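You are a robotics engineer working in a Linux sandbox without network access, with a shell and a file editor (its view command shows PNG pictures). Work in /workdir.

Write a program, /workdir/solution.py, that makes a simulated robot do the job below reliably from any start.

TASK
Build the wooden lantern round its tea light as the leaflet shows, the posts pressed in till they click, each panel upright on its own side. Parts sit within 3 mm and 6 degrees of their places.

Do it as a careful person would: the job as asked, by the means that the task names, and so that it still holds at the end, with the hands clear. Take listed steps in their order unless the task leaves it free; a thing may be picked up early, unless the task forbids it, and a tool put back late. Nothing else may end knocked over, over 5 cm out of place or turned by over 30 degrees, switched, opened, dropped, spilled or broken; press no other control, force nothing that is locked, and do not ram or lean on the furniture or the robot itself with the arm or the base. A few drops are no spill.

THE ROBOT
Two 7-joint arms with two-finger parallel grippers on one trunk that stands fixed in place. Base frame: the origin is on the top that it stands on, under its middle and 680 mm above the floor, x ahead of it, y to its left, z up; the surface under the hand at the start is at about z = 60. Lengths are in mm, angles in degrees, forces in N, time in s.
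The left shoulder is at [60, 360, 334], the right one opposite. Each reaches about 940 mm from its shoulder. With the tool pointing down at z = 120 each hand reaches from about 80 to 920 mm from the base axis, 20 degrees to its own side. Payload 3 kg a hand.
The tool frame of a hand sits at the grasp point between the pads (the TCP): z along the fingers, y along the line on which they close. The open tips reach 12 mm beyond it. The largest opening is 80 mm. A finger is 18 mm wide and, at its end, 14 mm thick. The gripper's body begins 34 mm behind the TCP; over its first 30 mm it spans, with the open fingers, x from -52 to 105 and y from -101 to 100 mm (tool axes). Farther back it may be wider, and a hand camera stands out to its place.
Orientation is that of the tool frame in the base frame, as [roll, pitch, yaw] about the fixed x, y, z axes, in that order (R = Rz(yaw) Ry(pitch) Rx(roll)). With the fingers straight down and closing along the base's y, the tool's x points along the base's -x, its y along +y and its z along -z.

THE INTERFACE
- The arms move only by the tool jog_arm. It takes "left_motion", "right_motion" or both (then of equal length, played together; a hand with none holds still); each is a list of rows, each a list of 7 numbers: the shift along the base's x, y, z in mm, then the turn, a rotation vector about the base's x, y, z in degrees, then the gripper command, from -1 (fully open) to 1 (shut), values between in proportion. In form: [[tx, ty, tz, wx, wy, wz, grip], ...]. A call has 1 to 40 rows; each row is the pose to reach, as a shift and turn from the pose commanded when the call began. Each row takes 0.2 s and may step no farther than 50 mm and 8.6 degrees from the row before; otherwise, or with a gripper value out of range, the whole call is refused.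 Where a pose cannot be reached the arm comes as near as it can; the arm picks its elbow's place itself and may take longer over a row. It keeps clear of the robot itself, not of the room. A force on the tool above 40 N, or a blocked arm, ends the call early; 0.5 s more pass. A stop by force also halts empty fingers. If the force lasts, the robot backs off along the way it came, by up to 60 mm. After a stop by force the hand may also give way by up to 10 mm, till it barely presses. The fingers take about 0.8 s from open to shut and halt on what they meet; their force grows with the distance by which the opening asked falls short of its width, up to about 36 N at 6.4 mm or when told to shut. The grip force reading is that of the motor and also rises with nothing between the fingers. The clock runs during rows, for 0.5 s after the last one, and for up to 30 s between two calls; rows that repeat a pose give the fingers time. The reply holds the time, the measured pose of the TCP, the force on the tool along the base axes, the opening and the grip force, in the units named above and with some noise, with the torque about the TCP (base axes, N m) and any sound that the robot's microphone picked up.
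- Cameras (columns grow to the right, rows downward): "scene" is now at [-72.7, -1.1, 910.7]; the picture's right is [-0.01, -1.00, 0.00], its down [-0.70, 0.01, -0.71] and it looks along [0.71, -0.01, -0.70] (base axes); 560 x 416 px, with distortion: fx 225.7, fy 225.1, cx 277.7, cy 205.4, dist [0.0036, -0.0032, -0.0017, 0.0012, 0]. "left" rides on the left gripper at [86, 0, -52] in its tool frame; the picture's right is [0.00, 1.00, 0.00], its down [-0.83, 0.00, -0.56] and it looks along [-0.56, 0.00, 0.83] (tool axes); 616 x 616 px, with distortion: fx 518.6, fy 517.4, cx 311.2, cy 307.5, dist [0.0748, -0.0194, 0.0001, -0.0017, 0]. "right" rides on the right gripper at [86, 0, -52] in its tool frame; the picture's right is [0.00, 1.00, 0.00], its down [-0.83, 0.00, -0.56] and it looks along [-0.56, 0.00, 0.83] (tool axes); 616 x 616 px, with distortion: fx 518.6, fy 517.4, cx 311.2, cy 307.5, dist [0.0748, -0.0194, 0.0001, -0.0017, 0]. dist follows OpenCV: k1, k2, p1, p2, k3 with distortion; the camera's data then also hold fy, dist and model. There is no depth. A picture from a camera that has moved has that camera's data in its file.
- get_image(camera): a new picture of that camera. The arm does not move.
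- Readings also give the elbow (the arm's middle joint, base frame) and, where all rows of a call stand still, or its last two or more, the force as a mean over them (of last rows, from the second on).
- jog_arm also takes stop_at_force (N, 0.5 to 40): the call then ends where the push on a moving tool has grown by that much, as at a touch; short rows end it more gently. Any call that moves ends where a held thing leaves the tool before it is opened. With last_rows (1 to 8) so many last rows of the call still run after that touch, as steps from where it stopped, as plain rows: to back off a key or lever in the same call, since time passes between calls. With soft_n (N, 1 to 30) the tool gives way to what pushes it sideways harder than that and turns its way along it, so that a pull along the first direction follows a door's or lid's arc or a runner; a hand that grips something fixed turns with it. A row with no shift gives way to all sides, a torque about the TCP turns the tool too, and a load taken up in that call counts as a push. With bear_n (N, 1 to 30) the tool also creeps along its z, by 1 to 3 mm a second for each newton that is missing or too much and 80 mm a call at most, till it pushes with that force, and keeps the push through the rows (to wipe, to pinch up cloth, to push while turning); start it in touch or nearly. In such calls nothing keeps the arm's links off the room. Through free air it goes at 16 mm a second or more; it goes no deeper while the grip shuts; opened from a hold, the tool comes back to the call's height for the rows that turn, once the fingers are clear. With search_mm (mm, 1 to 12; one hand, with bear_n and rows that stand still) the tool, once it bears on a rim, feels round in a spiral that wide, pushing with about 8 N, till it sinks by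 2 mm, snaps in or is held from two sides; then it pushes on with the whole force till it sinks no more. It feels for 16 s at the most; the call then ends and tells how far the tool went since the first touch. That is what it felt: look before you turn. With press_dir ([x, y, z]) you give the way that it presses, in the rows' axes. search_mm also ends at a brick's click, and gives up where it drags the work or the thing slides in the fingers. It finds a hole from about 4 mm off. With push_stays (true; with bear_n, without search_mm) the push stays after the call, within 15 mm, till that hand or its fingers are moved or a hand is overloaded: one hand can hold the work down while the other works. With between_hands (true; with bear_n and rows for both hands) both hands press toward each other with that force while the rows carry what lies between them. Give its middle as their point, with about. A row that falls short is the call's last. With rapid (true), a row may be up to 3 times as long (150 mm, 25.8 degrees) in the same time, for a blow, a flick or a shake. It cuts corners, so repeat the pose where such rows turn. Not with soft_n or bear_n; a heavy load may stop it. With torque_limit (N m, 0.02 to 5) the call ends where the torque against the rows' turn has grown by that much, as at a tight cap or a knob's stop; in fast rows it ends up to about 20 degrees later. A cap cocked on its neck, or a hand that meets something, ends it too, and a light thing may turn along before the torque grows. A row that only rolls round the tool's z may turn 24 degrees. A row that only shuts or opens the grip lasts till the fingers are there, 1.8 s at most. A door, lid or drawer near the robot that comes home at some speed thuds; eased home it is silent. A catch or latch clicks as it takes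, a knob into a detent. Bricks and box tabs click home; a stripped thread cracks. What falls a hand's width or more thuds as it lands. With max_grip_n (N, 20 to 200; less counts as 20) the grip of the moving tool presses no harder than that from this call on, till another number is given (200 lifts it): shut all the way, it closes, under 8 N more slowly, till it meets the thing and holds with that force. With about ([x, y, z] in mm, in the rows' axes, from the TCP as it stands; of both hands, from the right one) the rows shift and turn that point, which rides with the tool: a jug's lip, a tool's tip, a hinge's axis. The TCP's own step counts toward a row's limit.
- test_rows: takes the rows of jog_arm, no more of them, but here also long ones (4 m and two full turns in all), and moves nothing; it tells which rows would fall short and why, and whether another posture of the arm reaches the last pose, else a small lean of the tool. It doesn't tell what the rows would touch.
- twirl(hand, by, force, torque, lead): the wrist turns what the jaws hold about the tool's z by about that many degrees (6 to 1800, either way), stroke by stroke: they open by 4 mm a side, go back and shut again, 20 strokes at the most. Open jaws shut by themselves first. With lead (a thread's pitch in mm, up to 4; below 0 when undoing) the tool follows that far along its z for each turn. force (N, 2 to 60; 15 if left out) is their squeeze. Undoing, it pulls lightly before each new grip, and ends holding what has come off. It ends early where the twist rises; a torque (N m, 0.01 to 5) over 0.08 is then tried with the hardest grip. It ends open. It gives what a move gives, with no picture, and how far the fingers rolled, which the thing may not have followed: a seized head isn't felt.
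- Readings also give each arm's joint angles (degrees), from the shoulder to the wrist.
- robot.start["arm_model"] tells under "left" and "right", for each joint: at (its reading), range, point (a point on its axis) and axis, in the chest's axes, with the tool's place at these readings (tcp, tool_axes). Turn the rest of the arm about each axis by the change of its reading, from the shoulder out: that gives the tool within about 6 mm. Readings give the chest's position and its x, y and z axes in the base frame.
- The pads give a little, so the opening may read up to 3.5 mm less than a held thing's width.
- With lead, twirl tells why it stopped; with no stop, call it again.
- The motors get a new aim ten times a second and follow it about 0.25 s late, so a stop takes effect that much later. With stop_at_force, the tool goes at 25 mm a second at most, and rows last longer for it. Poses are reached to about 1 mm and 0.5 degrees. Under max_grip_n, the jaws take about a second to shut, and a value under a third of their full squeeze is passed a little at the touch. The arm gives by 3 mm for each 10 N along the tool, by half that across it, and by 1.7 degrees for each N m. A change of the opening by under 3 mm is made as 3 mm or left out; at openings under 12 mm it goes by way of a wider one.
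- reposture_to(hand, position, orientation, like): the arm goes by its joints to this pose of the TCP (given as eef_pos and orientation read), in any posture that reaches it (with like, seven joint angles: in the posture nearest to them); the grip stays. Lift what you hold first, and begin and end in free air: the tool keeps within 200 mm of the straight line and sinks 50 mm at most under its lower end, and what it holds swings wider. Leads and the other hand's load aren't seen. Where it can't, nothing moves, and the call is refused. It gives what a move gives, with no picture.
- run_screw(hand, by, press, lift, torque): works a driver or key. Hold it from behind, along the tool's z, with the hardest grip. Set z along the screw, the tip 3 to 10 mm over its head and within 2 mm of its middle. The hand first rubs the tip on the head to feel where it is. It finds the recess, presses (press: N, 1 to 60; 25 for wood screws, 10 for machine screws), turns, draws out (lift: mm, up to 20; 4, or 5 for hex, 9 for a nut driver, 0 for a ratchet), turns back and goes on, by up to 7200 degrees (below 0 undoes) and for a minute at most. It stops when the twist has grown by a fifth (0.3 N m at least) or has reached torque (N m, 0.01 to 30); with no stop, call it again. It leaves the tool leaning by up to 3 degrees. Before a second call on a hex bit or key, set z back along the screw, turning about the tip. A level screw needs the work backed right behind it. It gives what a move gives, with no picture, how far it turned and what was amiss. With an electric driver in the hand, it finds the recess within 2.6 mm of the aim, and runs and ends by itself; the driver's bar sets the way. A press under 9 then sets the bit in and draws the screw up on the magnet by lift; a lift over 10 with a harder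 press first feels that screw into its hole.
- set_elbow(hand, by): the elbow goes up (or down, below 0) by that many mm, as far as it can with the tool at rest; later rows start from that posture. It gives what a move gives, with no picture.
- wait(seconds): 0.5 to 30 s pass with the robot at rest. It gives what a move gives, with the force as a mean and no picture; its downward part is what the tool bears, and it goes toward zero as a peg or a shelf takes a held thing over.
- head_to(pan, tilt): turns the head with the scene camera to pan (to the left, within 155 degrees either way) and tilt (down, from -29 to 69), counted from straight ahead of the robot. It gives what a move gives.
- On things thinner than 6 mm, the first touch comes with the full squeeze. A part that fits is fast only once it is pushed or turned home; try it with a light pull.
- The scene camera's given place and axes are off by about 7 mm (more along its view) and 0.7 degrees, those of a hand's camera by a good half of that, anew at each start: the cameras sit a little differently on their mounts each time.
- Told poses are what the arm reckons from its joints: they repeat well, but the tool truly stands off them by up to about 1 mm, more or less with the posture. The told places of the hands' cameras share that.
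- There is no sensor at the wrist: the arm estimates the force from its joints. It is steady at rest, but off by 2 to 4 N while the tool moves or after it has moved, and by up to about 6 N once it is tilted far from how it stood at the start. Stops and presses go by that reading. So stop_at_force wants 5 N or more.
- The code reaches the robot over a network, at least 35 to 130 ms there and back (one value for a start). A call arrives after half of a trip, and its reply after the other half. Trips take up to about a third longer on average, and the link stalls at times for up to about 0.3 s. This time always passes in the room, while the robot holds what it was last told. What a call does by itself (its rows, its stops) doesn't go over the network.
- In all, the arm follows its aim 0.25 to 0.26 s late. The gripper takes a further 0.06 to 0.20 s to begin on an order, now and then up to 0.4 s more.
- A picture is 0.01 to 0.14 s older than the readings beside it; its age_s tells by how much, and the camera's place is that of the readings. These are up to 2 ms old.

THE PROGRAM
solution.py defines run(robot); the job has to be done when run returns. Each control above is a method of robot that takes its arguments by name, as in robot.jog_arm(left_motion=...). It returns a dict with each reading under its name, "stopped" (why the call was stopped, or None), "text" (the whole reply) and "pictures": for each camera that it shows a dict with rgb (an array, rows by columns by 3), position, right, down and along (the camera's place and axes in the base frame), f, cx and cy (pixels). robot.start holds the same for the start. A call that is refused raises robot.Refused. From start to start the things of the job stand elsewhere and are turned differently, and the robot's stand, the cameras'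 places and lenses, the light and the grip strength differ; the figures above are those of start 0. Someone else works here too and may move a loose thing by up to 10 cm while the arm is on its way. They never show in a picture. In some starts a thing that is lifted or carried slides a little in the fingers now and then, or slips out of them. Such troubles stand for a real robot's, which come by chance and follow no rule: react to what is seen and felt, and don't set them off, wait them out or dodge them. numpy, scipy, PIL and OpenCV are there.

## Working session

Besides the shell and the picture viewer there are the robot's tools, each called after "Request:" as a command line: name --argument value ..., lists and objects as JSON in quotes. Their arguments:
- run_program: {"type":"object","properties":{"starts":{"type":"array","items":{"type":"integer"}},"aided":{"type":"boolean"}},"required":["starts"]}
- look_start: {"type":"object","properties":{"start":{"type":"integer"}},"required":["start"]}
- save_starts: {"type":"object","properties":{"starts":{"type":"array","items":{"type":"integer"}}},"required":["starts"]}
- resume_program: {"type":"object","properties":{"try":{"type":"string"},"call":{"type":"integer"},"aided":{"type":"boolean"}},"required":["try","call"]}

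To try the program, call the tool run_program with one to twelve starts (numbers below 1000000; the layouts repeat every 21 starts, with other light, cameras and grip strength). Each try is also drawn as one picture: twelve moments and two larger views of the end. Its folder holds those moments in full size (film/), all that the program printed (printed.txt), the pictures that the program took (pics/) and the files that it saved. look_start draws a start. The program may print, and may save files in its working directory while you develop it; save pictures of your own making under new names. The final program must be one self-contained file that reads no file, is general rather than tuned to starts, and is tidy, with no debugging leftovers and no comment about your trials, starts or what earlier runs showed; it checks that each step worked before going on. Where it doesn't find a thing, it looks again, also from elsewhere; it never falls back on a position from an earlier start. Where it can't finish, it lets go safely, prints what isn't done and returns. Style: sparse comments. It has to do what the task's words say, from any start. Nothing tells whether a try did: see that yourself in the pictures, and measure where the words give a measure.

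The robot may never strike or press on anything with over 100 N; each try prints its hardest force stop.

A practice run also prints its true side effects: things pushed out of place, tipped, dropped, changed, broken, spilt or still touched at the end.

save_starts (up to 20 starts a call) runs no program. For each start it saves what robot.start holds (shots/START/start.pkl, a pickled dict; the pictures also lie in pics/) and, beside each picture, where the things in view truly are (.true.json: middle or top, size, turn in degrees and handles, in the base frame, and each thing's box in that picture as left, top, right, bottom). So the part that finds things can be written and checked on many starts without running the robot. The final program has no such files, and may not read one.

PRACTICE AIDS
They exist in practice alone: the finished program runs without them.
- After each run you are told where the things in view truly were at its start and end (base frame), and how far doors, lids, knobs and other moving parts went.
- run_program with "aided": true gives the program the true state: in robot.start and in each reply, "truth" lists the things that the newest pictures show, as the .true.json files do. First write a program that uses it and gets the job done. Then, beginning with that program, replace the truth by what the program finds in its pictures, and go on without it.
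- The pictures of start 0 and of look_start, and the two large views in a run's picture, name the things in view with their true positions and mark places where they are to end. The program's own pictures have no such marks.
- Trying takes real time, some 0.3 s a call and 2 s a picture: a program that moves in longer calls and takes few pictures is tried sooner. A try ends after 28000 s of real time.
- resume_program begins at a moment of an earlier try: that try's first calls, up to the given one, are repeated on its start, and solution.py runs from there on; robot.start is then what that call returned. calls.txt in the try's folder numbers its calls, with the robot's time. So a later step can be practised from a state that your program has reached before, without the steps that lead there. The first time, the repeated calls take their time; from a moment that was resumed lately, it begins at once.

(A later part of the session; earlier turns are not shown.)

```bash
cd /workdir && wc -l src/*.py && cat src/a_head.py src/b_shapes.py
```

```text
   69 src/a_head.py
  210 src/b_shapes.py
  333 src/c_vision.py
   97 src/d_arm.py
   62 src/e_world.py
  239 src/f_motion.py
  207 src/g_job.py
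   54 src/z_dev.py
 1271 total
"""Builds the wooden lantern: tea light, four posts, four panels, roof."""
import collections
import functools
import itertools

import cv2
import numpy as np
from scipy.ndimage import gaussian_filter1d, maximum_filter
from scipy.spatial import cKDTree
from scipy.spatial.transform import Rotation

X, Y, Z = np.eye(3)
HANDS = ("left", "right")
CAMERA = np.array([[0, -0.8266, -0.5628, 86], [1, 0, 0, 0], [0, -0.5628, 0.8266, -52], [0, 0, 0, 1]])
DOWN = np.diag([-1.0, 1.0, -1.0])


class Trouble(Exception):
    """A step went wrong in a way that another attempt may mend."""


# ---------------------------------------------------------------- poses

def turn(vector):
    return Rotation.from_rotvec(np.asarray(vector, float), degrees=True).as_matrix()


def turn_of(matrix):
    return Rotation.from_matrix(matrix).as_rotvec(degrees=True)


def pose(at=(0, 0, 0), yaw=0.0, axes=None):
    T = np.eye(4)
    T[:3, :3] = turn(Z * yaw) if axes is None else axes
    T[:3, 3] = at
    return T


def shifted(T, by):
    return pose(T[:3, 3] + by, axes=T[:3, :3])


def nudged(T, twist):
    return pose(T[:3, 3] + twist[:3], axes=turn(twist[3:]) @ T[:3, :3])


def offset(A, B):
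    """The shift and turn that lead from pose A to pose B."""
    return np.r_[B[:3, 3] - A[:3, 3], turn_of(B[:3, :3] @ A[:3, :3].T)]


def apply(T, points):
    return np.asarray(points) @ T[:3, :3].T + T[:3, 3]


def yaw_of(T):
    return np.degrees(np.arctan2(T[1, 0], T[0, 0]))


def lean_of(T):
    return np.degrees(np.arccos(np.clip(T[2, 2], -1, 1)))


def wrap(angle, period=360.0):
    return (angle + period / 2) % period - period / 2


inv = np.linalg.inv
norm = np.linalg.norm


# ---------------------------------------------------------------- shapes of the things

def rectangle(a, b=None, at=(0, 0)):
    b = a if b is None else b
    return np.array([[a, b], [-a, b], [-a, -b], [a, -b]], float) + at


def circle(radius, at=(0, 0), n=32):
    a = np.arange(n) * 2 * np.pi / n
    return radius * np.c_[np.cos(a), np.sin(a)] + at


def rounded(half, radius):
    arc = circle(radius, n=12)
    return np.vstack([np.roll(arc, -3 * k, 0)[:4] + c for k, c in enumerate(rectangle(half - radius))])


def outward(outline):
    step = np.roll(outline, -1, 0) - outline
    return np.c_[step[:, 1], -step[:, 0], np.zeros(len(step))] / norm(step, axis=1)[:, None]


def level(outline, z):
    return np.c_[outline, np.full(len(outline), float(z))]


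def lattice(xs, ys, zs):
    return np.array(list(itertools.product(xs, ys, zs)), float)


class Shape:
    """Edge samples to fit, colour tests to search by, boxes that hide, and points to keep clear of."""

    def __init__(self, period, spacing=4.0, hides_itself=False):
        self.period, self.spacing, self.hides_itself = period, spacing, hides_itself
        self.edges = np.zeros((0, 13))  # point, direction, normals of the two faces, whether only seen as an outline
        self.boxes = np.zeros((0, 6))  # middle, half size
        self.cloud = np.zeros((0, 3))
        self.tests = []

    def edge(self, a, b, face, other, rim_only=False):
        a, b = np.asarray(a, float), np.asarray(b, float)
        length = norm(b - a)
        n = max(1, round(length / self.spacing))
        rows = [np.r_[a + (b - a) * (k + 1) / (n + 1), (b - a) / length, face, other, rim_only] for k in range(n)]
        self.edges = np.vstack([self.edges, rows])

    def ring(self, outline, z, face=Z):
        corners = level(outline, z)
        for a, b, side in zip(corners, np.roll(corners, -1, 0), outward(outline)):
            self.edge(a, b, side, face)

    def hole(self, outline, z, face=Z):
        corners = level(outline, z)
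        for a, b in zip(corners, np.roll(corners, -1, 0)):
            self.edge(a, b, face, face)

    def prism(self, outline, low, high, smooth=False):
        self.ring(outline, high)
        self.ring(outline, low, -Z)
        sides = outward(outline)
        for p, side, before in zip(outline, sides, np.roll(sides, 1, 0)):
            self.edge([*p, low], [*p, high], side, before, smooth)

    def box(self, a, b, low, high, at=(0, 0), solid=True):
        row = np.array([*at, (low + high) / 2, a, b, (high - low) / 2])
        self.boxes = np.vstack([self.boxes, row])
        if solid:
            grid = lattice(*(np.linspace(-1, 1, 2 + int(half / 6)) for half in row[3:]))
            self.cloud = np.vstack([self.cloud, row[:3] + grid[np.abs(grid).max(1) == 1] * row[3:]])

    def drum(self, radius, low, high):
        self.box(0.68 * radius, 0.68 * radius, low, high, solid=False)
        self.cloud = np.vstack([self.cloud] + [level(circle(radius, n=12), z) for z in (low, high)])

    def test(self, channel, inside, outside, low, high, floor=0.4):
        """The channel's mean at `inside`, less that at `outside`, should rise from `low` to `high`."""
        self.tests.append((channel, inside, outside, low, high, floor))

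    def joined(self, other, T):
        both, R = Shape(360, hides_itself=True), T[:3, :3]
        turned = (other.edges[:, 3:12].reshape(-1, 3) @ R.T).reshape(-1, 9)
        both.edges = np.vstack([self.edges, np.c_[apply(T, other.edges[:, :3]), turned, other.edges[:, 12]]])
        both.boxes = np.vstack([self.boxes, np.c_[apply(T, other.boxes[:, :3]), other.boxes[:, 3:] @ np.abs(R.T)]])
        both.cloud = np.vstack([self.cloud, apply(T, other.cloud)])
        return both


PITCH, BASE_TOP, RECESS_FLOOR = 42.0, 12.0, 8.0
TENON, POST_BODY_TOP, POST_LENGTH, PANEL_HEIGHT = 8.0, 98.0, 106.0, 89.0
CORNERS = rectangle(PITCH)
NOWHERE = np.zeros((0, 3))
PANELS = ("fir", "house", "star", "heart")


def base_shape():
    s = Shape(90)
    s.ring(rounded(57.9, 5), BASE_TOP - 0.8)
    for c in CORNERS:
        s.hole(rectangle(5.7, at=c), BASE_TOP)
    s.hole(circle(20.4), BASE_TOP)
    s.box(57, 57, 0, BASE_TOP - 1)
    plate = level(circle(44, n=8), BASE_TOP)[::2]
    s.test("warm", plate, level(circle(75, n=4), 0), 0.0, 0.12)
    s.test("bright", level(circle(4, n=4), BASE_TOP), plate, -0.5, -0.2)
    s.test("bright", plate, level(CORNERS, BASE_TOP), 0.05, 0.3)
    return s


def roof_shape():
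    s = Shape(90)
    s.ring(rounded(57.9, 5), 6)
    for c in CORNERS:
        s.hole(circle(4.6, c, 8), 6.6)
    s.prism(circle(12, n=16), 17.6, 30, True)
    s.box(57, 57, 0, 6)
    s.drum(12, 17.6, 34)
    plate = level(circle(46, n=4), 6)
    s.test("warm", plate, level(circle(75, n=4), 0), 0.0, 0.12)
    s.test("bright", plate, level(circle(4, n=4), 27), 0.15, 0.45, 0.2)
    s.test("bright", plate, level(CORNERS, 6), 0.0, 0.2)
    return s


def light_shape():
    s = Shape(0)
    s.prism(circle(19), 0, 16.8, True)
    s.drum(19, 0, 17)
    s.box(3, 3, 17, 36)
    top = level(circle(14, n=8), 17)
    s.test("bright", top, level(circle(28, n=8), 0), -0.15, 0.05)
    s.test("warm", np.array([[0, 0, 26.0]]), top, 0.0, 0.15)
    s.test("warm", NOWHERE, top, -0.4, -0.25)
    return s


def post_shape():
    s = Shape(90, 6.0, True)
    for c in rectangle(5.7):
        s.prism(rectangle(3.3, at=c), TENON, POST_BODY_TOP - 0.7)
        s.box(3.3, 3.3, TENON, POST_BODY_TOP - 0.7, c, solid=False)
    s.box(5, 5, 0, POST_BODY_TOP, solid=False)
    s.box(3, 3, POST_BODY_TOP, POST_LENGTH)
    s.cloud = np.vstack([s.cloud, lattice((-9, 9), (-9, 9), np.linspace(TENON, POST_BODY_TOP, 10))])
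    core = lattice([0], [0], (30, 60, 93))
    s.test("bright", lattice((-24, 24), (-24, 24), [93]), core, 0.1, 0.5, 0.1)
    s.test("warm", core, NOWHERE, 0.25, 0.45, 0.1)
    return s


def panel_shape(name):
    s = Shape(180)
    s.prism(rectangle(36.5, 2), 0, PANEL_HEIGHT)
    s.box(36.5, 2, 0, PANEL_HEIGHT)
    s.test(name, lattice((-31, -25, 25, 31), [0], (33, 57, 84)), NOWHERE, 0.1, 0.8, 0.0)
    return s


def panel_holder_shape():
    s = Shape(180, 8.0, True)
    for y in (-16.65, 16.65):
        s.prism(rectangle(100, 13.35, (0, y)), 0, 22)
        s.box(100, 13.35, 0, 22, (0, y))
    s.test("warm", lattice(range(-90, 91, 30), (-18, 18), [22]), lattice((-114, 114), (-18, 18), [0]), 0.1, 0.35, 0.2)
    return s


def post_holder_shape():
    s = Shape(90, 6.0)
    s.prism(rectangle(55), 0, 21)
    for c in rectangle(30):
        s.hole(circle(13.5, c, 12), 21)
    s.box(55, 55, 0, 21)
    wood = level(np.vstack([circle(45, n=4), [0, 0]]), 21)
    s.test("warm", wood, level(circle(75, n=4), 0), 0.2, 0.4, 0.2)
    s.test("bright", wood, level(rectangle(30), 21), 0.1, 0.4, 0.2)
    return s


def leaflet_shape():
    s = Shape(360, 20.0)
    corners = np.array([[-210, -96.5, 0], [210, -96.5, 0], [210, 56, 266], [-210, 56, 266]])
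    face = np.array([0, -0.87, 0.5])
    for a, b in zip(corners, np.roll(corners, -1, 0)):
        s.edge(a, b, face, face)
    for f in np.arange(6) / 6:
        s.box(205, 85 - 96 * (f + 1 / 6) + 14, 266 * f, 266 * (f + 1 / 6), (0, 56 * (f + 1 / 6) + 4), solid=False)
    grid = lattice(np.linspace(-1, 1, 19), np.linspace(-1, 1, 7), np.linspace(0, 1, 13))
    x, y, f = grid[np.abs(grid[:, :2]).max(1) == 1].T
    s.cloud = np.c_[212 * x, 56 * f + y * (98 - 96 * f), 268 * f]
    return s


def fingers_shape(opening):
    s = Shape(360, 1.3)
    for side in (-1, 1):
        y = side * (opening / 2 + np.array([2, 9, 9.3, 14.2, 7.5, 14]))
        s.edge([9, y[0], 9.8], [9, y[1], 9.8], X, X)
        s.edge([9, y[2], -7], [9, y[2], 8.8], X, X)
        s.edge([9, y[3], -7], [9, y[3], 8.8], X, X)
        s.box(9.5, 7.5, -10, 11.5, (0, y[4]))
        s.box(10.5, 13.5, -34, -10, (0, y[5]))
    return s


SHAPES = {"base": base_shape(), "roof": roof_shape(), "tea light": light_shape(), "post": post_shape(),
          "panel holder": panel_holder_shape(), "post holder": post_holder_shape(), "leaflet": leaflet_shape(),
          **{name: panel_shape(name) for name in PANELS}}
```

```bash
cd /workdir && cat src/c_vision.py
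```

```text
# ---------------------------------------------------------------- pictures

class Thing:
    def __init__(self, kind, T, shape=None):
        self.kind, self.T, self.shape = kind, T, shape or SHAPES[kind]

    @property
    def at(self):
        return self.T[:3, 3]


def ramp(value, low, high):
    return np.clip((value - low) / (high - low), 0, 1)


class View:
    """One picture of a hand's camera; `mount` is the shared estimate of how that camera sits off its told place."""

    def __init__(self, picture, tool, opening, mount):
        self.image = picture["rgb"].astype(np.float32)
        self.focal = np.array([picture["f"], picture.get("fy", picture["f"])])
        self.middle = np.array([picture["cx"], picture["cy"]])
        self.lens = np.asarray(picture.get("dist", np.zeros(5)), float)
        self.tool, self.mount, self.slack = tool, mount, np.zeros(6)
        self.fingers = Thing("fingers", tool, fingers_shape(opening))
        self.place()

    def place(self):
        self.fingers.T = nudged(self.tool, self.slack)
        self.T = self.fingers.T @ CAMERA @ nudged(np.eye(4), self.mount)
        self.free = np.ones(self.image.shape[:2], np.float32)
        for box in self.fingers.shape.boxes:
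            corners = apply(self.fingers.T, box[:3] + lattice(*[(-1, 1)] * 3) * (box[3:] + 0.5))
            cv2.fillConvexPoly(self.free, cv2.convexHull(self.project(corners)[0].astype(np.int32)), 0)

    def rays(self, points):
        T = self.T.astype(points.dtype)
        c = (points - T[:3, 3]) @ T[:3, :3]
        depth = np.maximum(c[..., 2], 1)
        return np.clip(c[..., 0] / depth, -1.6, 1.6), np.clip(c[..., 1] / depth, -1.6, 1.6), depth

    def project(self, points):
        x, y, depth = self.rays(points)
        (k1, k2, p1, p2, k3), (fx, fy), (cx, cy) = self.lens.tolist(), self.focal.tolist(), self.middle.tolist()
        r2 = x * x + y * y
        radial = 1 + r2 * (k1 + r2 * (k2 + r2 * k3))
        u = (x * radial + 2 * p1 * x * y + p2 * (r2 + 2 * x * x)) * fx + cx
        v = (y * radial + 2 * p2 * x * y + p1 * (r2 + 2 * y * y)) * fy + cy
        height, width = self.image.shape[:2]
        return np.stack([u, v], -1), (depth > 20) & (u > 4) & (v > 4) & (u < width - 5) & (v < height - 5)

    def channels(self):
        """Colour measures, and under "grain" the local edge direction as a doubled angle."""
        soft = cv2.GaussianBlur(self.image, (0, 0), 1.0)
        r, g, b = np.log(soft + 8).transpose(2, 0, 1)
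        red, blue, grey = r - g, b - g, soft.mean(2)
        dx, dy = (cv2.Sobel(soft, cv2.CV_32F, k, 1 - k) / (8 * grey[..., None] + 200) for k in (1, 0))
        grain = cv2.GaussianBlur(np.dstack([(dx * dx - dy * dy).sum(2), 2 * (dx * dy).sum(2)]), (0, 0), 1.6)
        return {"grain": grain / (norm(grain, axis=2, keepdims=True) + 0.02 ** 2),
                "bright": np.log(grey + 8), "warm": np.clip(r - b, -0.2, 0.8),
                "fir": ramp(red, 0.0, -0.12) * ramp(blue, -0.15, -0.28),
                "house": ramp(red, -0.03, -0.14) * ramp(blue, 0.04, 0.16),
                "star": ramp(red, 0.42, 0.32) * ramp(red, -0.05, 0.0) * ramp(blue + red / 2, -0.36, -0.52),
                "heart": ramp(red + blue, 0.12, 0.32) * ramp(red, 0.3, 0.45)}

    def along(self, grain, x, y, ways):
        """How well the grain seen along the rays (x, y) suits edges that run these ways."""
        a, b, c = np.moveaxis((ways @ self.T[:3, :3]).astype(np.float32), -1, 0)
        u, v = a - c * x, b - c * y
        return np.maximum((grain[..., 0] * (v * v - u * u) - grain[..., 1] * 2 * u * v) / (u * u + v * v + 1e-6), 0) ** 2

    def response(self, points, ways):
        points = points.astype(np.float32)
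        grain = cv2.remap(self.channels["grain"], self.project(points)[0], None, cv2.INTER_LINEAR)
        return self.along(grain, *self.rays(points)[:2], ways)

    def hidden(self, points, things, grow):
        eye = self.T[:3, 3]
        blocked = np.zeros(len(points), bool)
        for thing in things:
            back = inv(thing.T)
            start = apply(back, points)[:, None]
            ray = apply(back, eye) - start + 1e-9
            centre, half = thing.shape.boxes[:, :3], thing.shape.boxes[:, 3:] + grow
            a, b = (centre - half - start) / ray, (centre + half - start) / ray
            near, far = np.minimum(a, b).max(2), np.maximum(a, b).min(2)
            blocked |= ((near < far) & (far > 0) & (near < 1)).any(1)
        return blocked

    def visible_edges(self, thing, others):
        edges = thing.shape.edges
        ray = apply(inv(thing.T), self.T[:3, 3]) - edges[:, :3]
        one, two = (edges[:, 6:9] * ray).sum(1) > 0, (edges[:, 9:12] * ray).sum(1) > 0
        edges = edges[np.where(edges[:, 12] > 0, one != two, one | two) & self.project(apply(thing.T, edges[:, :3]))[1]]
        points = apply(thing.T, edges[:, :3])
        keep = ~self.hidden(points, [o for o in [*others, self.fingers] if o is not thing], 0.7)
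        if thing.shape.hides_itself:
            keep &= ~self.hidden(points, [thing], -0.2)
        return edges[keep]


class Scan:
    """The contrast found along the normal of each edge sample of a thing that a view should show."""

    def __init__(self, view, thing, edges, reach):
        self.points = apply(thing.T, edges[:, :3])
        pixels = view.project(self.points)[0]
        along = view.project(self.points + 0.1 * edges[:, 3:6] @ thing.T[:3, :3].T)[0] - pixels
        along /= norm(along, axis=1)[:, None] + 1e-9
        across = np.c_[-along[:, 1], along[:, 0]]
        self.rate = np.stack([((view.project(self.points + 0.1 * axis)[0] - pixels) * across).sum(1) * 10
                              for axis in np.eye(3)], 1)
        self.rows = twist_rows(self.rate, self.points - thing.at)
        self.steps = np.arange(-reach - 3, reach + 3.01, 0.5)
        grid = (pixels[:, None, None] + across[:, None, None] * self.steps[:, None, None]
                + along[:, None, None] * np.arange(-2, 3)[:, None]).astype(np.float32).reshape(len(pixels), -1, 2)
        strip = cv2.remap(view.image, grid, None, cv2.INTER_LINEAR, borderMode=cv2.BORDER_REPLICATE)
        strip = strip.reshape(len(pixels), -1, 5, 3).mean(2)
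        self.slope = norm(gaussian_filter1d(strip, 1.3, axis=1, order=1, mode="nearest"), axis=2) * 2
        self.contrast = self.slope / (gaussian_filter1d(strip.mean(2), 4, axis=1, mode="nearest") + 25)
        left, mid, right = self.slope[:, :-2], self.slope[:, 1:-1], self.slope[:, 2:]
        self.peaks = ((mid > left) & (mid >= right)) * ramp(self.contrast[:, 1:-1], 0.02, 0.07)
        self.places = self.steps[1:-1] + 0.25 * (left - right) / np.minimum(left - 2 * mid + right, -1e-6)

    def nearest(self, reach):
        """How far off the best edge near each sample lies, in pixels, and how much it counts."""
        near = np.exp(-0.5 * np.minimum((self.places / reach) ** 2, 50))
        best = np.arange(len(self.points)), (self.peaks * np.minimum(self.contrast[:, 1:-1], 0.4) * near).argmax(1)
        misses = np.where(self.peaks[best] > 0, self.places[best], 0)
        return misses, self.peaks[best] * np.clip(1 - (misses / (1.5 * reach)) ** 2, 0, 1) ** 2

    def agreement(self, twists, blur):
        """How many samples would lie on an edge after each of these small moves."""
        hits = np.minimum(gaussian_filter1d(self.peaks, 2 * blur, axis=1) * 5 * blur, 1)
        index = np.rint(2 * (twists @ self.rows.T - self.steps[1])).astype(int).clip(0, hits.shape[1] - 1)
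        return hits[np.arange(len(hits)), index].sum(1)


def twist_rows(rate, arms):
    return np.c_[rate, np.radians(np.cross(arms, rate))]


def sightings(views, thing, others):
    pairs = [(view, view.visible_edges(thing, others)) for view in views]
    return [(view, edges) for view, edges in pairs if len(edges) > 5]


def snap(views, thing, others, twists):
    """Moves the thing by whichever of the twists lays its edges best on those in the pictures."""
    votes = -1e-3 * norm(twists, axis=1)
    for view, edges in sightings(views, thing, others):
        edges = edges[::1 + len(edges) // 300]
        reach = min(np.abs(twists @ Scan(view, thing, edges, 1).rows.T).max(), 90)
        votes += Scan(view, thing, edges, np.ceil(reach)).agreement(twists, max(1.0, reach / 14))
    thing.T = nudged(thing.T, twists[votes.argmax()])


def flat_twists(shift, angle, n=15):
    steps = np.linspace(-shift, shift, n)
    grid = lattice(steps, steps, np.linspace(-angle, angle, 9 if angle else 1))
    return np.c_[grid[:, :2], np.zeros((len(grid), 3)), grid[:, 2]]


def fit(views, thing, others, spread, axes=np.eye(3), reaches=(3, 2, 1.5, 1.2), anchor=None):
    """Lays the thing's edges on the pictures; `spread` is how far it may be from `anchor` in mm and degrees."""
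    anchor = thing.T if anchor is None else anchor
    frame = np.kron(np.eye(2), axes)
    prior = frame @ np.diag(1 / np.square(spread)) @ frame.T
    seen = sightings(views, thing, others)
    for reach in reaches:
        H, b = prior.copy(), prior @ offset(thing.T, anchor)
        for view, edges in seen:
            scan = Scan(view, thing, edges, np.ceil(2 * reach))
            misses, weights = scan.nearest(reach)
            H += scan.rows.T @ (scan.rows * weights[:, None])
            b += scan.rows.T @ (weights * misses)
        thing.T = nudged(thing.T, np.linalg.solve(H, b))


def match(views, thing, others):
    """The share of the thing's edge samples that lie on an edge, and how many should be in sight."""
    weights = [Scan(view, thing, edges, 3).nearest(1.5)[1] for view, edges in sightings(views, thing, others)]
    count = sum(map(len, weights))
    return sum(map(np.sum, weights)) / max(count, 1), count


def colour_match(views, thing, others):
    def mean(channel, points):
        points, values = apply(thing.T, points), []
        for view in views if len(points) else ():
            pixels, inside = view.project(points)
            inside &= ~view.hidden(points, [o for o in [*others, view.fingers] if o is not thing], -1.0)
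            u, v = np.rint(pixels[inside]).astype(int).T
            values += list(view.channels[channel][v, u])
        return np.mean(values) if values else np.nan if len(points) else 0.0

    factors = [floor + (1 - floor) * ramp(mean(channel, inside) - mean(channel, outside), low, high)
               for channel, inside, outside, low, high, floor in thing.shape.tests]
    return np.prod(np.nan_to_num(factors, nan=0.8))


def align_on_fingers(views):
    """A first guess at one camera's mount, from where it shows the fingers."""
    mount, steps = views[0].mount, np.linspace(-16, 16, 33)
    shifts = lattice(steps, steps, 1.4 * steps[::2])
    votes = -0.01 * np.square(shifts).sum(1)
    for view in views:
        edges, T = view.fingers.shape.edges, view.fingers.T
        points = apply(T, edges[:, :3]) + (shifts @ view.T[:3, :3].T)[:, None]
        votes += view.response(points, edges[:, 3:6] @ T[:3, :3].T).sum(1)
    results = []
    for _ in range(6):
        shift = shifts[votes.argmax()]
        votes[norm((shifts - shift) * [1, 1, 0.4], axis=1) < 2] = 0
        mount[:] = np.r_[-shift, 0, 0, 0]
        calibrate(views, [])
        results.append((sum(match([view], view.fingers, [])[0] for view in views), tuple(mount)))
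    mount[:] = max(results)[1]
    calibrate(views, [])


def calibrate(views, things):
    """Fits the cameras' mounts and the things on the table together; gives how far the table lies off."""
    for view in views:
        view.place()
    mounts = list({id(view.mount): view.mount for view in views}.values())
    blocks = np.arange(6 * (len(mounts) + len(views) + len(things))).reshape(-1, 6) + 1
    at = dict(zip(map(id, [*mounts, *views, *things]), blocks))
    seen = [(thing, *pair) for thing in things for pair in sightings(views, thing, things)]
    seen += [(view.fingers, *pair) for view in views for pair in sightings([view], view.fingers, [])]
    rise = 0.0
    for reach in (10, 10, 8, 6, 5, 4, 3, 2, 2, 1.5, 1.2, 1.2):
        H, b = np.zeros((blocks.size + 1,) * 2), np.zeros(blocks.size + 1)
        for thing, view, edges in seen:
            fingers = thing is view.fingers
            scan = Scan(view, thing, edges, np.ceil(2 * reach))
            misses, weights = scan.nearest(reach)
            R = view.T[:3, :3]
            index, J = at[id(view.mount)], -twist_rows(scan.rate @ R, (scan.points - view.T[:3, 3]) @ R)
            if not fingers:
                index = np.r_[index, at[id(view)], at[id(thing)], 0]
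                J = np.c_[J, -twist_rows(scan.rate, scan.points - view.tool[:3, 3]), scan.rows, scan.rate[:, 2]]
            H[np.ix_(index, index)] += J.T @ (J * weights[:, None])
            b[index] += J.T @ (weights * misses)
        priors = [(m, m, [4] * 3 + [0.4] * 3) for m in mounts] + [(v, v.slack, [0.25] * 3 + [0.03] * 3) for v in views]
        priors += [(t, np.zeros(6), [9, 9, 1e-3, 1e-3, 1e-3, 9]) for t in things]
        for owner, value, spread in priors:
            index = at[id(owner)]
            H[index, index] += 1 / np.square(spread)
            b[index] -= value / np.square(spread)
        H[0, 0] += 0.01
        step = np.linalg.solve(H, b)
        for owner, value, _ in priors[:len(mounts) + len(views)]:
            value += step[at[id(owner)]]
        for thing in things:
            thing.T = nudged(shifted(thing.T, Z * step[0]), step[at[id(thing)]])
        for view in views:
            view.place()
        rise += step[0]
    return rise


class Ground:
    """The pictures laid onto level planes over a piece of the table, to search for a shape at every place and turn."""

    def __init__(self, views, low, high, cell=3.0):
        self.views, self.low, self.high, self.cell = views, np.array(low, float), np.array(high, float), cell

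    def lay(self, z):
        if z not in self.laid:
            points = np.dstack([self.x, self.y, np.full_like(self.x, z)])
            self.laid[z] = []
            for view in self.views:
                pixels, inside = view.project(points)
                if inside.any():
                    window = tuple(slice(k.min(), k.max() + 1) for k in np.nonzero(inside))
                    pixels = np.ascontiguousarray(pixels[window])
                    free = inside[window] * cv2.remap(view.free, pixels, None, cv2.INTER_NEAREST)
                    self.laid[z].append((view, window, pixels, free, view.rays(points[window])))
        return self.laid[z]

    def layer(self, z, what):
        """At height z: a colour channel by its name, or the response to edges that run along a direction."""
        if (z, what) not in self.layers:
            total, count = np.zeros_like(self.x), np.full_like(self.x, 1e-3)
            for view, window, pixels, free, (x, y, _) in self.lay(z):
                value = cv2.remap(view.channels[what if isinstance(what, str) else "grain"], pixels, None, cv2.INTER_LINEAR)
                if not isinstance(what, str):
                    value = view.along(value, x, y, np.array(what))
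                total[window] += value * free
                count[window] += free
            self.layers[z, what] = total / (count if isinstance(what, str) else count + 0.15)
        return self.layers[z, what]

    def mean(self, points, whats):
        total = np.zeros(self.size, np.float32)
        for (x, y, z), what in zip(points, whats):
            i, j = round(x / self.cell) + self.pad, round(y / self.cell) + self.pad
            total += self.layer(3 * round(z / 3), what)[i:i + self.size[0], j:j + self.size[1]]
        return total / max(len(points), 1)

    def search(self, shape, rest, period, count=4):
        """The best scores and poses of a shape that lies as `rest` but for its place and its turn about z."""
        R = rest[:3, :3]
        marks = shape.edges[(np.maximum(shape.edges[:, 6:9] @ R[2], shape.edges[:, 9:12] @ R[2]) > 0.3)
                            & (shape.edges[:, 12] == 0)]
        marks = marks[::1 + len(marks) // 70]
        radius = norm(apply(rest, marks[:, :3])[:, :2], axis=1).max()
        self.pad, self.laid, self.layers = int((radius + 60) / self.cell), {}, {}
        self.size = tuple(((self.high - self.low) / self.cell).astype(int))
        self.x, self.y = np.meshgrid(*((low + self.cell * np.arange(-self.pad, n + self.pad)).astype(np.float32)
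                                       for low, n in zip(self.low, self.size)), indexing="ij")
        best, best_yaw = np.zeros(self.size, np.float32), np.zeros(self.size)
        for yaw in np.arange(0, period + 1e-3, min(10, np.degrees(1.4 * self.cell / radius))):
            T = pose(yaw=yaw) @ rest
            d = marks[:, 3:6] @ T[:3, :3].T
            d = d * np.where(d[:, 2] + 1e-3 * d[:, 1] < 0, -1, 1)[:, None]
            heading = np.round(np.arctan2(d[:, 1], d[:, 0]) * 8 / np.pi) * np.pi / 8
            flat = np.hypot(d[:, 0], d[:, 1])
            ways = np.c_[flat * np.cos(heading), flat * np.sin(heading), d[:, 2]].round(1)
            score = self.mean(apply(T, marks[:, :3]), map(tuple, ways))
            for channel, inside, outside, low, high, floor in shape.tests:
                names = itertools.repeat(channel)
                contrast = self.mean(apply(T, inside), names) - self.mean(apply(T, outside), names)
                score *= floor + (1 - floor) * ramp(contrast, low, high)
            best_yaw[score > best] = yaw
            best = np.maximum(best, score)
        cells = np.argwhere((best == maximum_filter(best, 9)) & (best > 0.02))
        cells = sorted(map(tuple, cells), key=lambda c: -best[c])[:count]
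        return [(best[c], pose([*(self.low + self.cell * np.array(c)), 0], best_yaw[c]) @ rest) for c in cells]
```

```bash
cd /workdir && cat src/d_arm.py src/e_world.py
```

```text
# ---------------------------------------------------------------- the arm's geometry

class Chain:
    """Forward and inverse kinematics of one arm, for many postures at once."""

    def __init__(self, start, hand):
        model = start["arm_model"][hand]
        chest = pose(start["chest position"], axes=np.array(start["chest axes"]).T)
        self.zero = np.array(model["at"])
        self.low, self.high = np.array(model["range"]).T
        self.points = apply(chest, model["point"])
        axes = np.array(model["axis"]) @ chest[:3, :3].T
        self.axes = axes / norm(axes, axis=1)[:, None]
        self.cross = np.array([np.cross(np.eye(3), axis) for axis in self.axes])
        self.tool = tool_reading(start, hand)
        self.shoulder = self.points[1]
        self.link_of, self.balls, self.radii = self.cover_links()

    def cover_links(self):
        shoulder, upper, elbow, wrist, flange = self.points[[1, 2, 3, 4, 6]]
        fore = wrist + self.axes[4] * ((elbow - wrist) @ self.axes[4]) * 0.75
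        head = flange + self.axes[6] * ((wrist - flange) @ self.axes[6])
        balls = [(0, shoulder - Z * d, r) for d, r in ((0, 95), (90, 70), (170, 70), (250, 90))]
        balls += [(2, shoulder + (upper - shoulder) * f, 63) for f in (0.3, 0.45, 0.6, 0.8)]
        balls += [(3, elbow + self.axes[3] * d, 58) for d in (-52, 0, 52)]
        balls += [(3, (elbow + fore) / 2, 60)]
        balls += [(4, fore + (wrist - fore) * f, 58) for f in (0, 0.15, 0.3, 0.45)]
        balls += [(4, fore + (wrist - fore) * f + self.axes[5] * d, r) for d in (-75, 75)
                  for f, r in ((0.6, 36), (0.8, 42), (1, 50))]
        balls += [(5, wrist, 54), (5, (wrist + head) / 2, 52), (5, head, 52), (6, (head + flange) / 2, 50),
                  (6, flange * 0.85 + head * 0.15, 46)]
        return (np.array(column) for column in zip(*balls))

    def links(self, q):
        angle = np.radians(q - self.zero)[..., None, None]
        joint = np.zeros((len(q), 7, 4, 4))
        joint[..., :3, :3] = np.eye(3) + np.sin(angle) * self.cross + (1 - np.cos(angle)) * (self.cross @ self.cross)
        joint[..., :3, 3] = self.points - (joint[..., :3, :3] @ self.points[..., None])[..., 0]
        joint[..., 3, 3] = 1
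        for k in range(1, 7):
            joint[:, k] = joint[:, k - 1] @ joint[:, k]
        return joint

    def forward(self, q):
        return self.links(q)[:, 6] @ self.tool

    def spheres(self, q):
        links = self.links(q)[:, self.link_of]
        return (links[..., :3, :3] @ self.balls[..., None])[..., 0] + links[..., :3, 3]

    def jacobian(self, links):
        """The tool's motion for each joint; a turn of one radian counts as 200 mm."""
        axes = (links[..., :3, :3] @ self.axes[..., None])[..., 0]
        points = (links[..., :3, :3] @ self.points[..., None])[..., 0] + links[..., :3, 3]
        return np.concatenate([np.cross(axes, (links[:, 6] @ self.tool)[:, None, :3, 3] - points), 200 * axes], 2)

    def seeds(self, goals, swivel):
        """Elbow-up postures that face the goals."""
        way = goals[:, :3, 3] - 200 * goals[:, :3, 2] - self.shoulder
        heading = np.degrees(np.arctan2(way[:, 1], way[:, 0])) * np.sign(self.axes[0, 2])
        q = np.tile([0.0, 0, swivel, 115, 0, 65, 0], (len(goals), 1))
        q[:, 0] = heading - swivel
        rest = self.forward(q)[:, :3, :3].transpose(0, 2, 1) @ goals[:, :3, :3]
        roll = np.degrees(np.arctan2(rest[:, 1, 0] - rest[:, 0, 1], rest[:, 0, 0] + rest[:, 1, 1]))
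        middle = (self.low[6] + self.high[6]) / 2
        q[:, 6] = middle + wrap(roll * np.sign(self.axes[6] @ self.tool[:3, 2]) - middle)
        return np.clip(q, self.low + 5, self.high - 5)

    def strain(self, q):
        """Grows as a posture nears the joints' ends or loses a way to move."""
        room = np.minimum(q - self.low, self.high - q)
        ease = np.linalg.svd(self.jacobian(self.links(q)), compute_uv=False)[:, 5]
        return (4 * ramp(room, 25, 4) ** 3).sum(1) + 99 * (room.min(1) < 3) + 4 * ramp(ease, 85, 25) ** 2 + 99 * (ease < 18)

    def solve(self, goals, q, rounds=25):
        """Least joint motion from q to each goal; gives the postures and how far they fall short."""
        q = np.array(q, float)
        for _ in range(rounds + 1):
            links = self.links(q)
            tool = links[:, 6] @ self.tool
            twist = Rotation.from_matrix(goals[:, :3, :3] @ tool[:, :3, :3].transpose(0, 2, 1)).as_rotvec()
            miss = np.c_[goals[:, :3, 3] - tool[:, :3, 3], 200 * twist]
            short = norm(miss, axis=1)
            if _ == rounds or short.max() < 0.3:
                break
            J = self.jacobian(links)
            step = np.degrees(J @ np.linalg.solve(J.transpose(0, 2, 1) @ J + 60 * np.eye(6), miss[..., None]))[..., 0]
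            step *= np.minimum(1, 20 / (np.abs(step).max(1, keepdims=True) + 1e-9))
            q = np.clip(q + step, self.low, self.high)
        return q, short


def tool_reading(reply, hand):
    axes = Rotation.from_euler("xyz", reply[hand + "_orientation"], degrees=True).as_matrix()
    return pose(reply[hand + "_eef_pos"], axes=axes)


# ---------------------------------------------------------------- what is known of the table

AREA = (90, -480), (1020, 480)
HOLDER_FLOOR = {"post": 5.0, **{name: 4.0 for name in PANELS}}
FIRST_SEARCH = ("leaflet", "post holder", "panel holder", "panel holder", "base", "roof", "tea light", *PANELS)


def settle(views, thing, others, shift=6.0, angle=6.0):
    """Refines the place of a thing that rests on something; gives how well it then fits the pictures."""
    snap(views, thing, others, flat_twists(shift, angle))
    fit(views, thing, others, [4, 4, 0.4, 0.1, 0.1, 3])
    share, count = match(views, thing, others)
    return share * colour_match(views, thing, others) * min(count / 25, 1)


class World:
    def __init__(self):
        self.z, self.things = 0.0, []

    def all(self, kind):
        return [thing for thing in self.things if thing.kind == kind]

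    def one(self, kind):
        return next(iter(self.all(kind)), None)

    def but(self, *left_out):
        return [thing for thing in self.things if thing not in left_out]

    def find_table(self, views):
        ground, heights = Ground(views, *AREA, 5.0), np.arange(-90, 181, 15.0)
        scores = [sum(score for kind in ("base", "roof")
                      for score, _ in ground.search(SHAPES[kind], pose(Z * z), 90, 1)) for z in heights]
        self.z = heights[np.argmax(gaussian_filter1d(scores, 0.7))]

    def taken(self, thing, others):
        """Whether another thing already fills this place."""
        middle = apply(thing.T, thing.shape.cloud.mean(0))
        for other in others:
            low, high = other.shape.cloud.min(0), other.shape.cloud.max(0)
            local = apply(inv(other.T), middle)
            if (local > low - 4).all() and (local < high + 4).all():
                return True
        return False

    def find(self, views, kind, area=AREA, without=None):
        shape, others = SHAPES[kind], self.but(without)
        ground = Ground(views, *area, 4.0 if kind == "leaflet" else 3.0)
        best, best_score = None, 0.0
        for _, T in ground.search(shape, pose(Z * (self.z + HOLDER_FLOOR.get(kind, 0))), shape.period, 5):
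            thing = Thing(kind, T)
            if not self.taken(thing, others):
                score = settle(views, thing, others)
                if score > best_score:
                    best, best_score = thing, score
        return best, best_score

    def add_posts(self):
        holder = self.one("post holder")
        self.things = self.but(*self.all("post"))
        self.things += [Thing("post", holder.T @ pose([*hole, HOLDER_FLOOR["post"]])) for hole in rectangle(30)]
```

```bash
cd /workdir && cat src/f_motion.py
```

```text
# ---------------------------------------------------------------- moving the arms

def boxes_between(*corners):
    low, high = np.array(corners[::2], float), np.array(corners[1::2], float)
    return np.c_[(low + high) / 2, (high - low) / 2]


HAND_BODY = boxes_between((-33, -102, -115), (33, 102, -34), (-53, -28, -115), (106, 28, -34))
MAST = np.array([[0, 0, 20, 62], [0, 0, 90, 62], [0, 0, 160, 55], *[[-30, 0, z, 45] for z in range(220, 900, 60)]])


def finger_boxes(opening):
    inner = opening / 2
    return boxes_between((-9.5, inner, -10), (9.5, inner + 15, 11.5), (-9.5, -inner - 15, -10), (9.5, -inner, 11.5),
                         (-11, inner + 1, -34), (11, inner + 27, -10), (-11, -inner - 27, -34), (11, -inner - 1, -10))


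class Obstacles:
    """All that one arm has to keep clear of."""

    def __init__(self, arm, things, floor):
        other = arm.other
        self.chain, self.floor = arm.chain, floor
        self.cloud = np.vstack([[[-500.0, 0, 0]]] + [apply(thing.T, thing.shape.cloud) for thing in things])
        self.tree = cKDTree(self.cloud)
        column = self.chain.link_of == 0
        hand = apply(other.tool, [[0, -60, -70], [0, 60, -70], [55, 0, -65], [0, 0, -10]])
        self.balls = np.vstack([MAST[:, :3], other.chain.spheres(other.q[None])[0], hand, self.chain.balls[column]])
        self.radii = np.r_[MAST[:, 3], other.chain.radii, [60] * 4, self.chain.radii[column]]

    def from_boxes(self, tools, boxes):
        """For each tool pose and each box that rides on the tool: the gap to the nearest obstacle, up to 60 mm."""
        centres, radii = np.vstack([self.cloud, self.balls]), np.r_[np.zeros(len(self.cloud)), self.radii]
        low, high = (boxes[:, :3] - boxes[:, 3:]).min(0) - 60, (boxes[:, :3] + boxes[:, 3:]).max(0) + 60
        gaps = np.minimum(60, tools[:, 2, :3] @ boxes[:, :3].T - np.abs(tools[:, 2, :3]) @ boxes[:, 3:].T
                          + tools[:, 2, 3:] - self.floor)
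        for gap, T in zip(gaps, tools):
            local = (centres - T[:3, 3]) @ T[:3, :3]
            near = ((local > low - radii[:, None]) & (local < high + radii[:, None])).all(1)
            outside = np.maximum(np.abs(local[near, None] - boxes[:, :3]) - boxes[:, 3:], 0)
            gap[:] = np.minimum(gap, (norm(outside, axis=2) - radii[near, None]).min(0, initial=60))
        return gaps

    def from_arm(self, q):
        moving = self.chain.link_of > 0
        centres, radii = self.chain.spheres(q)[:, moving], self.chain.radii[moving]
        gaps = np.minimum(self.tree.query(centres, distance_upper_bound=130)[0], centres[..., 2] - self.floor)
        robot = norm(centres[:, :, None] - self.balls, axis=3) - self.radii
        robot[:, self.chain.link_of[moving] < 4, -4:] = np.inf
        return (np.minimum(gaps, robot.min(2)) - radii).min(1)

    def stations(self, goals, ways, opening):
        """The cost of working at each goal pose, and the posture to start from.

        The tool comes in from the goal shifted by the first way, and may leave by a second."""
        count = len(goals)
        path = [ways[0], ways[0] * 0.4, ways[0] * 0] + [way * f for way in ways[1:] for f in (0.4, 1)]
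        path = np.array([goals] * len(path)) + np.pad(np.array(path)[..., None], ((0, 0), (0, 0), (0, 1), (3, 0)))
        q = np.vstack([self.chain.seeds(goals, swivel) for swivel in (0, -40, 40)])
        cost, alive = np.repeat([0, 0.2, 0.2], count), np.arange(3 * count)
        start = q.copy()
        for k, poses in enumerate(path):
            q, short = self.chain.solve(poses[alive % count], q)
            gap = self.from_arm(q)
            cost[alive] += (self.chain.strain(q) + 5 * ramp(gap, 45, 8) ** 2) / len(path) + 99 * ((short > 1) | (gap < 8))
            if k == 0:
                start = q.copy()
            q, alive = q[cost[alive] < 15], alive[cost[alive] < 15]
            if not len(alive):
                break
        best = cost.reshape(3, count).argmin(0) * count + np.arange(count)
        cost, start = cost[best], start[best]
        boxes = np.vstack([HAND_BODY, finger_boxes(opening)])
        for k in np.nonzero(cost < 15)[0]:
            gaps = self.from_boxes(path[:, k], boxes).min(0)
            body, fingers = gaps[:2].min(), gaps[2:].min()
            cost[k] += 3 * ramp(body, 16, 3) ** 2 + 2 * ramp(fingers, 4, 0) + 99 * (body < 3 or fingers < 0.8)
        return np.where(cost < 15, cost, np.inf), start


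class Link:
    """The robot, with its newest readings."""

    def __init__(self, robot):
        self.robot, self.reply = robot, robot.start

    def call(self, name, **arguments):
        try:
            self.reply = getattr(self.robot, name)(**arguments)
        except self.robot.Refused as refusal:
            raise Trouble(f"{name} was refused: {refusal}") from refusal
        return self.reply


class Arm:
    def __init__(self, link, hand, world):
        self.link, self.hand, self.world = link, hand, world
        self.chain = Chain(link.reply, hand)
        self.side = np.sign(self.chain.shoulder[1])
        self.mount, self.squeeze = np.zeros(6), -1.0
        self.other = self.load = self.grip = None

    @property
    def tool(self):
        return tool_reading(self.link.reply, self.hand)

    @property
    def q(self):
        return np.array(self.link.reply[self.hand + "_joint angles"], float)

    @property
    def width(self):
        return self.link.reply[self.hand + "_width"]

    @property
    def force(self):
        return np.array(self.link.reply[self.hand + "_ft_force"])

    def obstacles(self, *left_out):
        return Obstacles(self, self.world.but(self.load, *left_out), self.world.z)

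    def carry(self):
        if self.load:
            self.load.T = self.tool @ self.grip

    def move(self, shift=(0, 0, 0), spin=(0, 0, 0), step=25.0, rest=0, **options):
        """One straight move; gives by how much it fell short."""
        twist, before = np.r_[shift, spin].astype(float), self.tool
        n = int(np.clip(np.ceil(max(norm(shift) / step, norm(spin) / 5)), 1, 40 - rest))
        rows = [[*(twist * min(k / n, 1)).round(3).tolist(), self.squeeze] for k in range(1, n + 1 + rest)]
        self.link.call("jog_arm", **{self.hand + "_motion": rows}, **options)
        self.carry()
        return offset(self.tool, nudged(before, twist))

    def go(self, goal, within=1.0, **options):
        """Moves through free air till the tool reads this near to the goal."""
        for _ in range(3):
            miss = offset(self.tool, goal)
            if norm(miss[:3]) < within and norm(miss[3:]) < within / 2:
                return
            short = self.move(miss[:3], miss[3:], **options)
            if self.link.reply["stopped"] or norm(short[:3]) > 5:
                raise Trouble(f"the {self.hand} hand did not get through: {self.link.reply['stopped']}")

    def open(self, opening):
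        self.squeeze = 1 - opening / 40
        if abs(self.width - opening) > 1:
            self.move()

    def shut(self):
        self.squeeze = 1.0
        self.move(rest=2)

    def look(self):
        self.link.call("wait", seconds=0.5)
        self.carry()
        picture = self.link.robot.get_image(camera=self.hand)["pictures"][self.hand]
        return View(picture, self.tool, self.width, self.mount)

    def swing(self, q):
        """Goes by the joints, in pieces where the tool would stray far from a straight line."""
        tools = self.chain.forward(np.linspace(self.q, q, 15))
        at, goal = tools[:, :3, 3], tools[-1]
        if norm(at - np.linspace(at[0], at[-1], 15), axis=1).max() > 120 or at[:, 2].min() < at[[0, -1], 2].min() - 30:
            self.swing((self.q + q) / 2)
            return self.swing(q)
        if np.abs(q - self.q).max() > 1:
            angles = Rotation.from_matrix(goal[:3, :3]).as_euler("xyz", degrees=True)
            self.link.call("reposture_to", hand=self.hand, position=goal[:3, 3].tolist(), orientation=angles.tolist(),
                           like=q.tolist())
            self.carry()
            if self.link.reply["stopped"]:
                raise Trouble(f"the {self.hand} arm was stopped: {self.link.reply['stopped']}")

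    def travel(self, goal):
        """Goes to a posture by the first way that is clear of everything, else by the clearest."""
        chain, obstacles, start = self.chain, self.obstacles(), self.q
        boxes = np.vstack([HAND_BODY, finger_boxes(self.width)])
        if self.load:
            points = apply(self.grip, self.load.shape.cloud)
            boxes = np.vstack([boxes, boxes_between(points.min(0), points.max(0))])

        def gaps(q):
            return np.minimum(obstacles.from_boxes(chain.forward(q), boxes).min(1), obstacles.from_arm(q))

        def raised(q, height, inward):
            T = chain.forward(q[None])[0]
            lift = max(0, self.world.z + height - T[2, 3]) * Z + inward * (chain.shoulder - T[:3, 3]) * [1, 1, 0]
            q, short = chain.solve(shifted(T, lift)[None], q[None])
            return q[0] if short[0] < 1 and chain.strain(q)[0] < 20 else None

        def up(q, height):
            return next((p for p in (raised(q, height, f) for f in (0, 0.05, 0.12, 0.25)) if p is not None), q)

        routes = [[goal]]
        for height in (220, 280, 350, 430):
            a, b = up(start, height), up(goal, height)
            middle = (a + b) / 2
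            middle[1:6] = -15, 0, 115, 0, 80
            middle[0] = (a[0] + a[2] + b[0] + b[2]) / 2
            routes += [[a, goal], [b, goal], [a, b, goal], [a, middle, b, goal]]
        needed, best = min(28, gaps(np.array([start, goal])).min() - 2), (-np.inf, None)
        for route in routes:
            legs = [np.linspace(a, b, 2 + int(np.abs(b - a).max() / 4)) for a, b in zip([start] + route, route)]
            best = max(best, (gaps(np.vstack(legs)).min(), route), key=lambda pair: pair[0])
            if best[0] >= needed:
                break
        if best[0] < min(needed, 8):
            raise Trouble(f"no clear way for the {self.hand} arm")
        for q in best[1]:
            self.swing(q)

    def posture(self, T):
        return self.chain.solve(T[None], self.chain.seeds(T[None], 0), 40)[0][0]

    def park(self):
        T = pose([412, self.side * 607, 480], axes=DOWN)
        if norm(offset(self.tool, T)) > 10:
            self.travel(self.posture(T))

    def look_at(self, point, distance, unlike=()):
        """Takes a picture of a point, with the hand turned and placed unlike it was for the given views."""
        self.other.park()
        tools = []
        for yaw, pitch, roll in itertools.product(range(0, 360, 30), (0, 17, 34), (0, -22, 22)):
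            R = turn(Z * yaw) @ DOWN @ turn(Y * pitch) @ turn(X * roll)
            tools.append(pose(point - R @ (CAMERA[:3, 3] + distance * CAMERA[:3, 2]), axes=R))
        tools, obstacles = np.array(tools), self.obstacles()
        cost, q = obstacles.stations(tools, [np.zeros((len(tools), 3))], self.width)
        cost += 3 * (1 + (tools @ CAMERA)[:, 2, 2]) + np.abs(q - self.q).max(1) / 200
        cost += 6 * ramp(obstacles.from_boxes(tools, np.vstack([HAND_BODY, finger_boxes(self.width)])).min(1), 50, 15)
        for view in unlike:
            cost += 4 * ramp(tools[:, :3, 1] @ view.tool[:3, 1], 0, 1) + 1.5 * ramp(tools[:, :3, 2] @ view.tool[:3, 2], 0.85, 1)
        if not np.isfinite(cost.min()):
            raise Trouble(f"the {self.hand} hand cannot get a view there")
        self.travel(q[cost.argmin()])
        return self.look()
```

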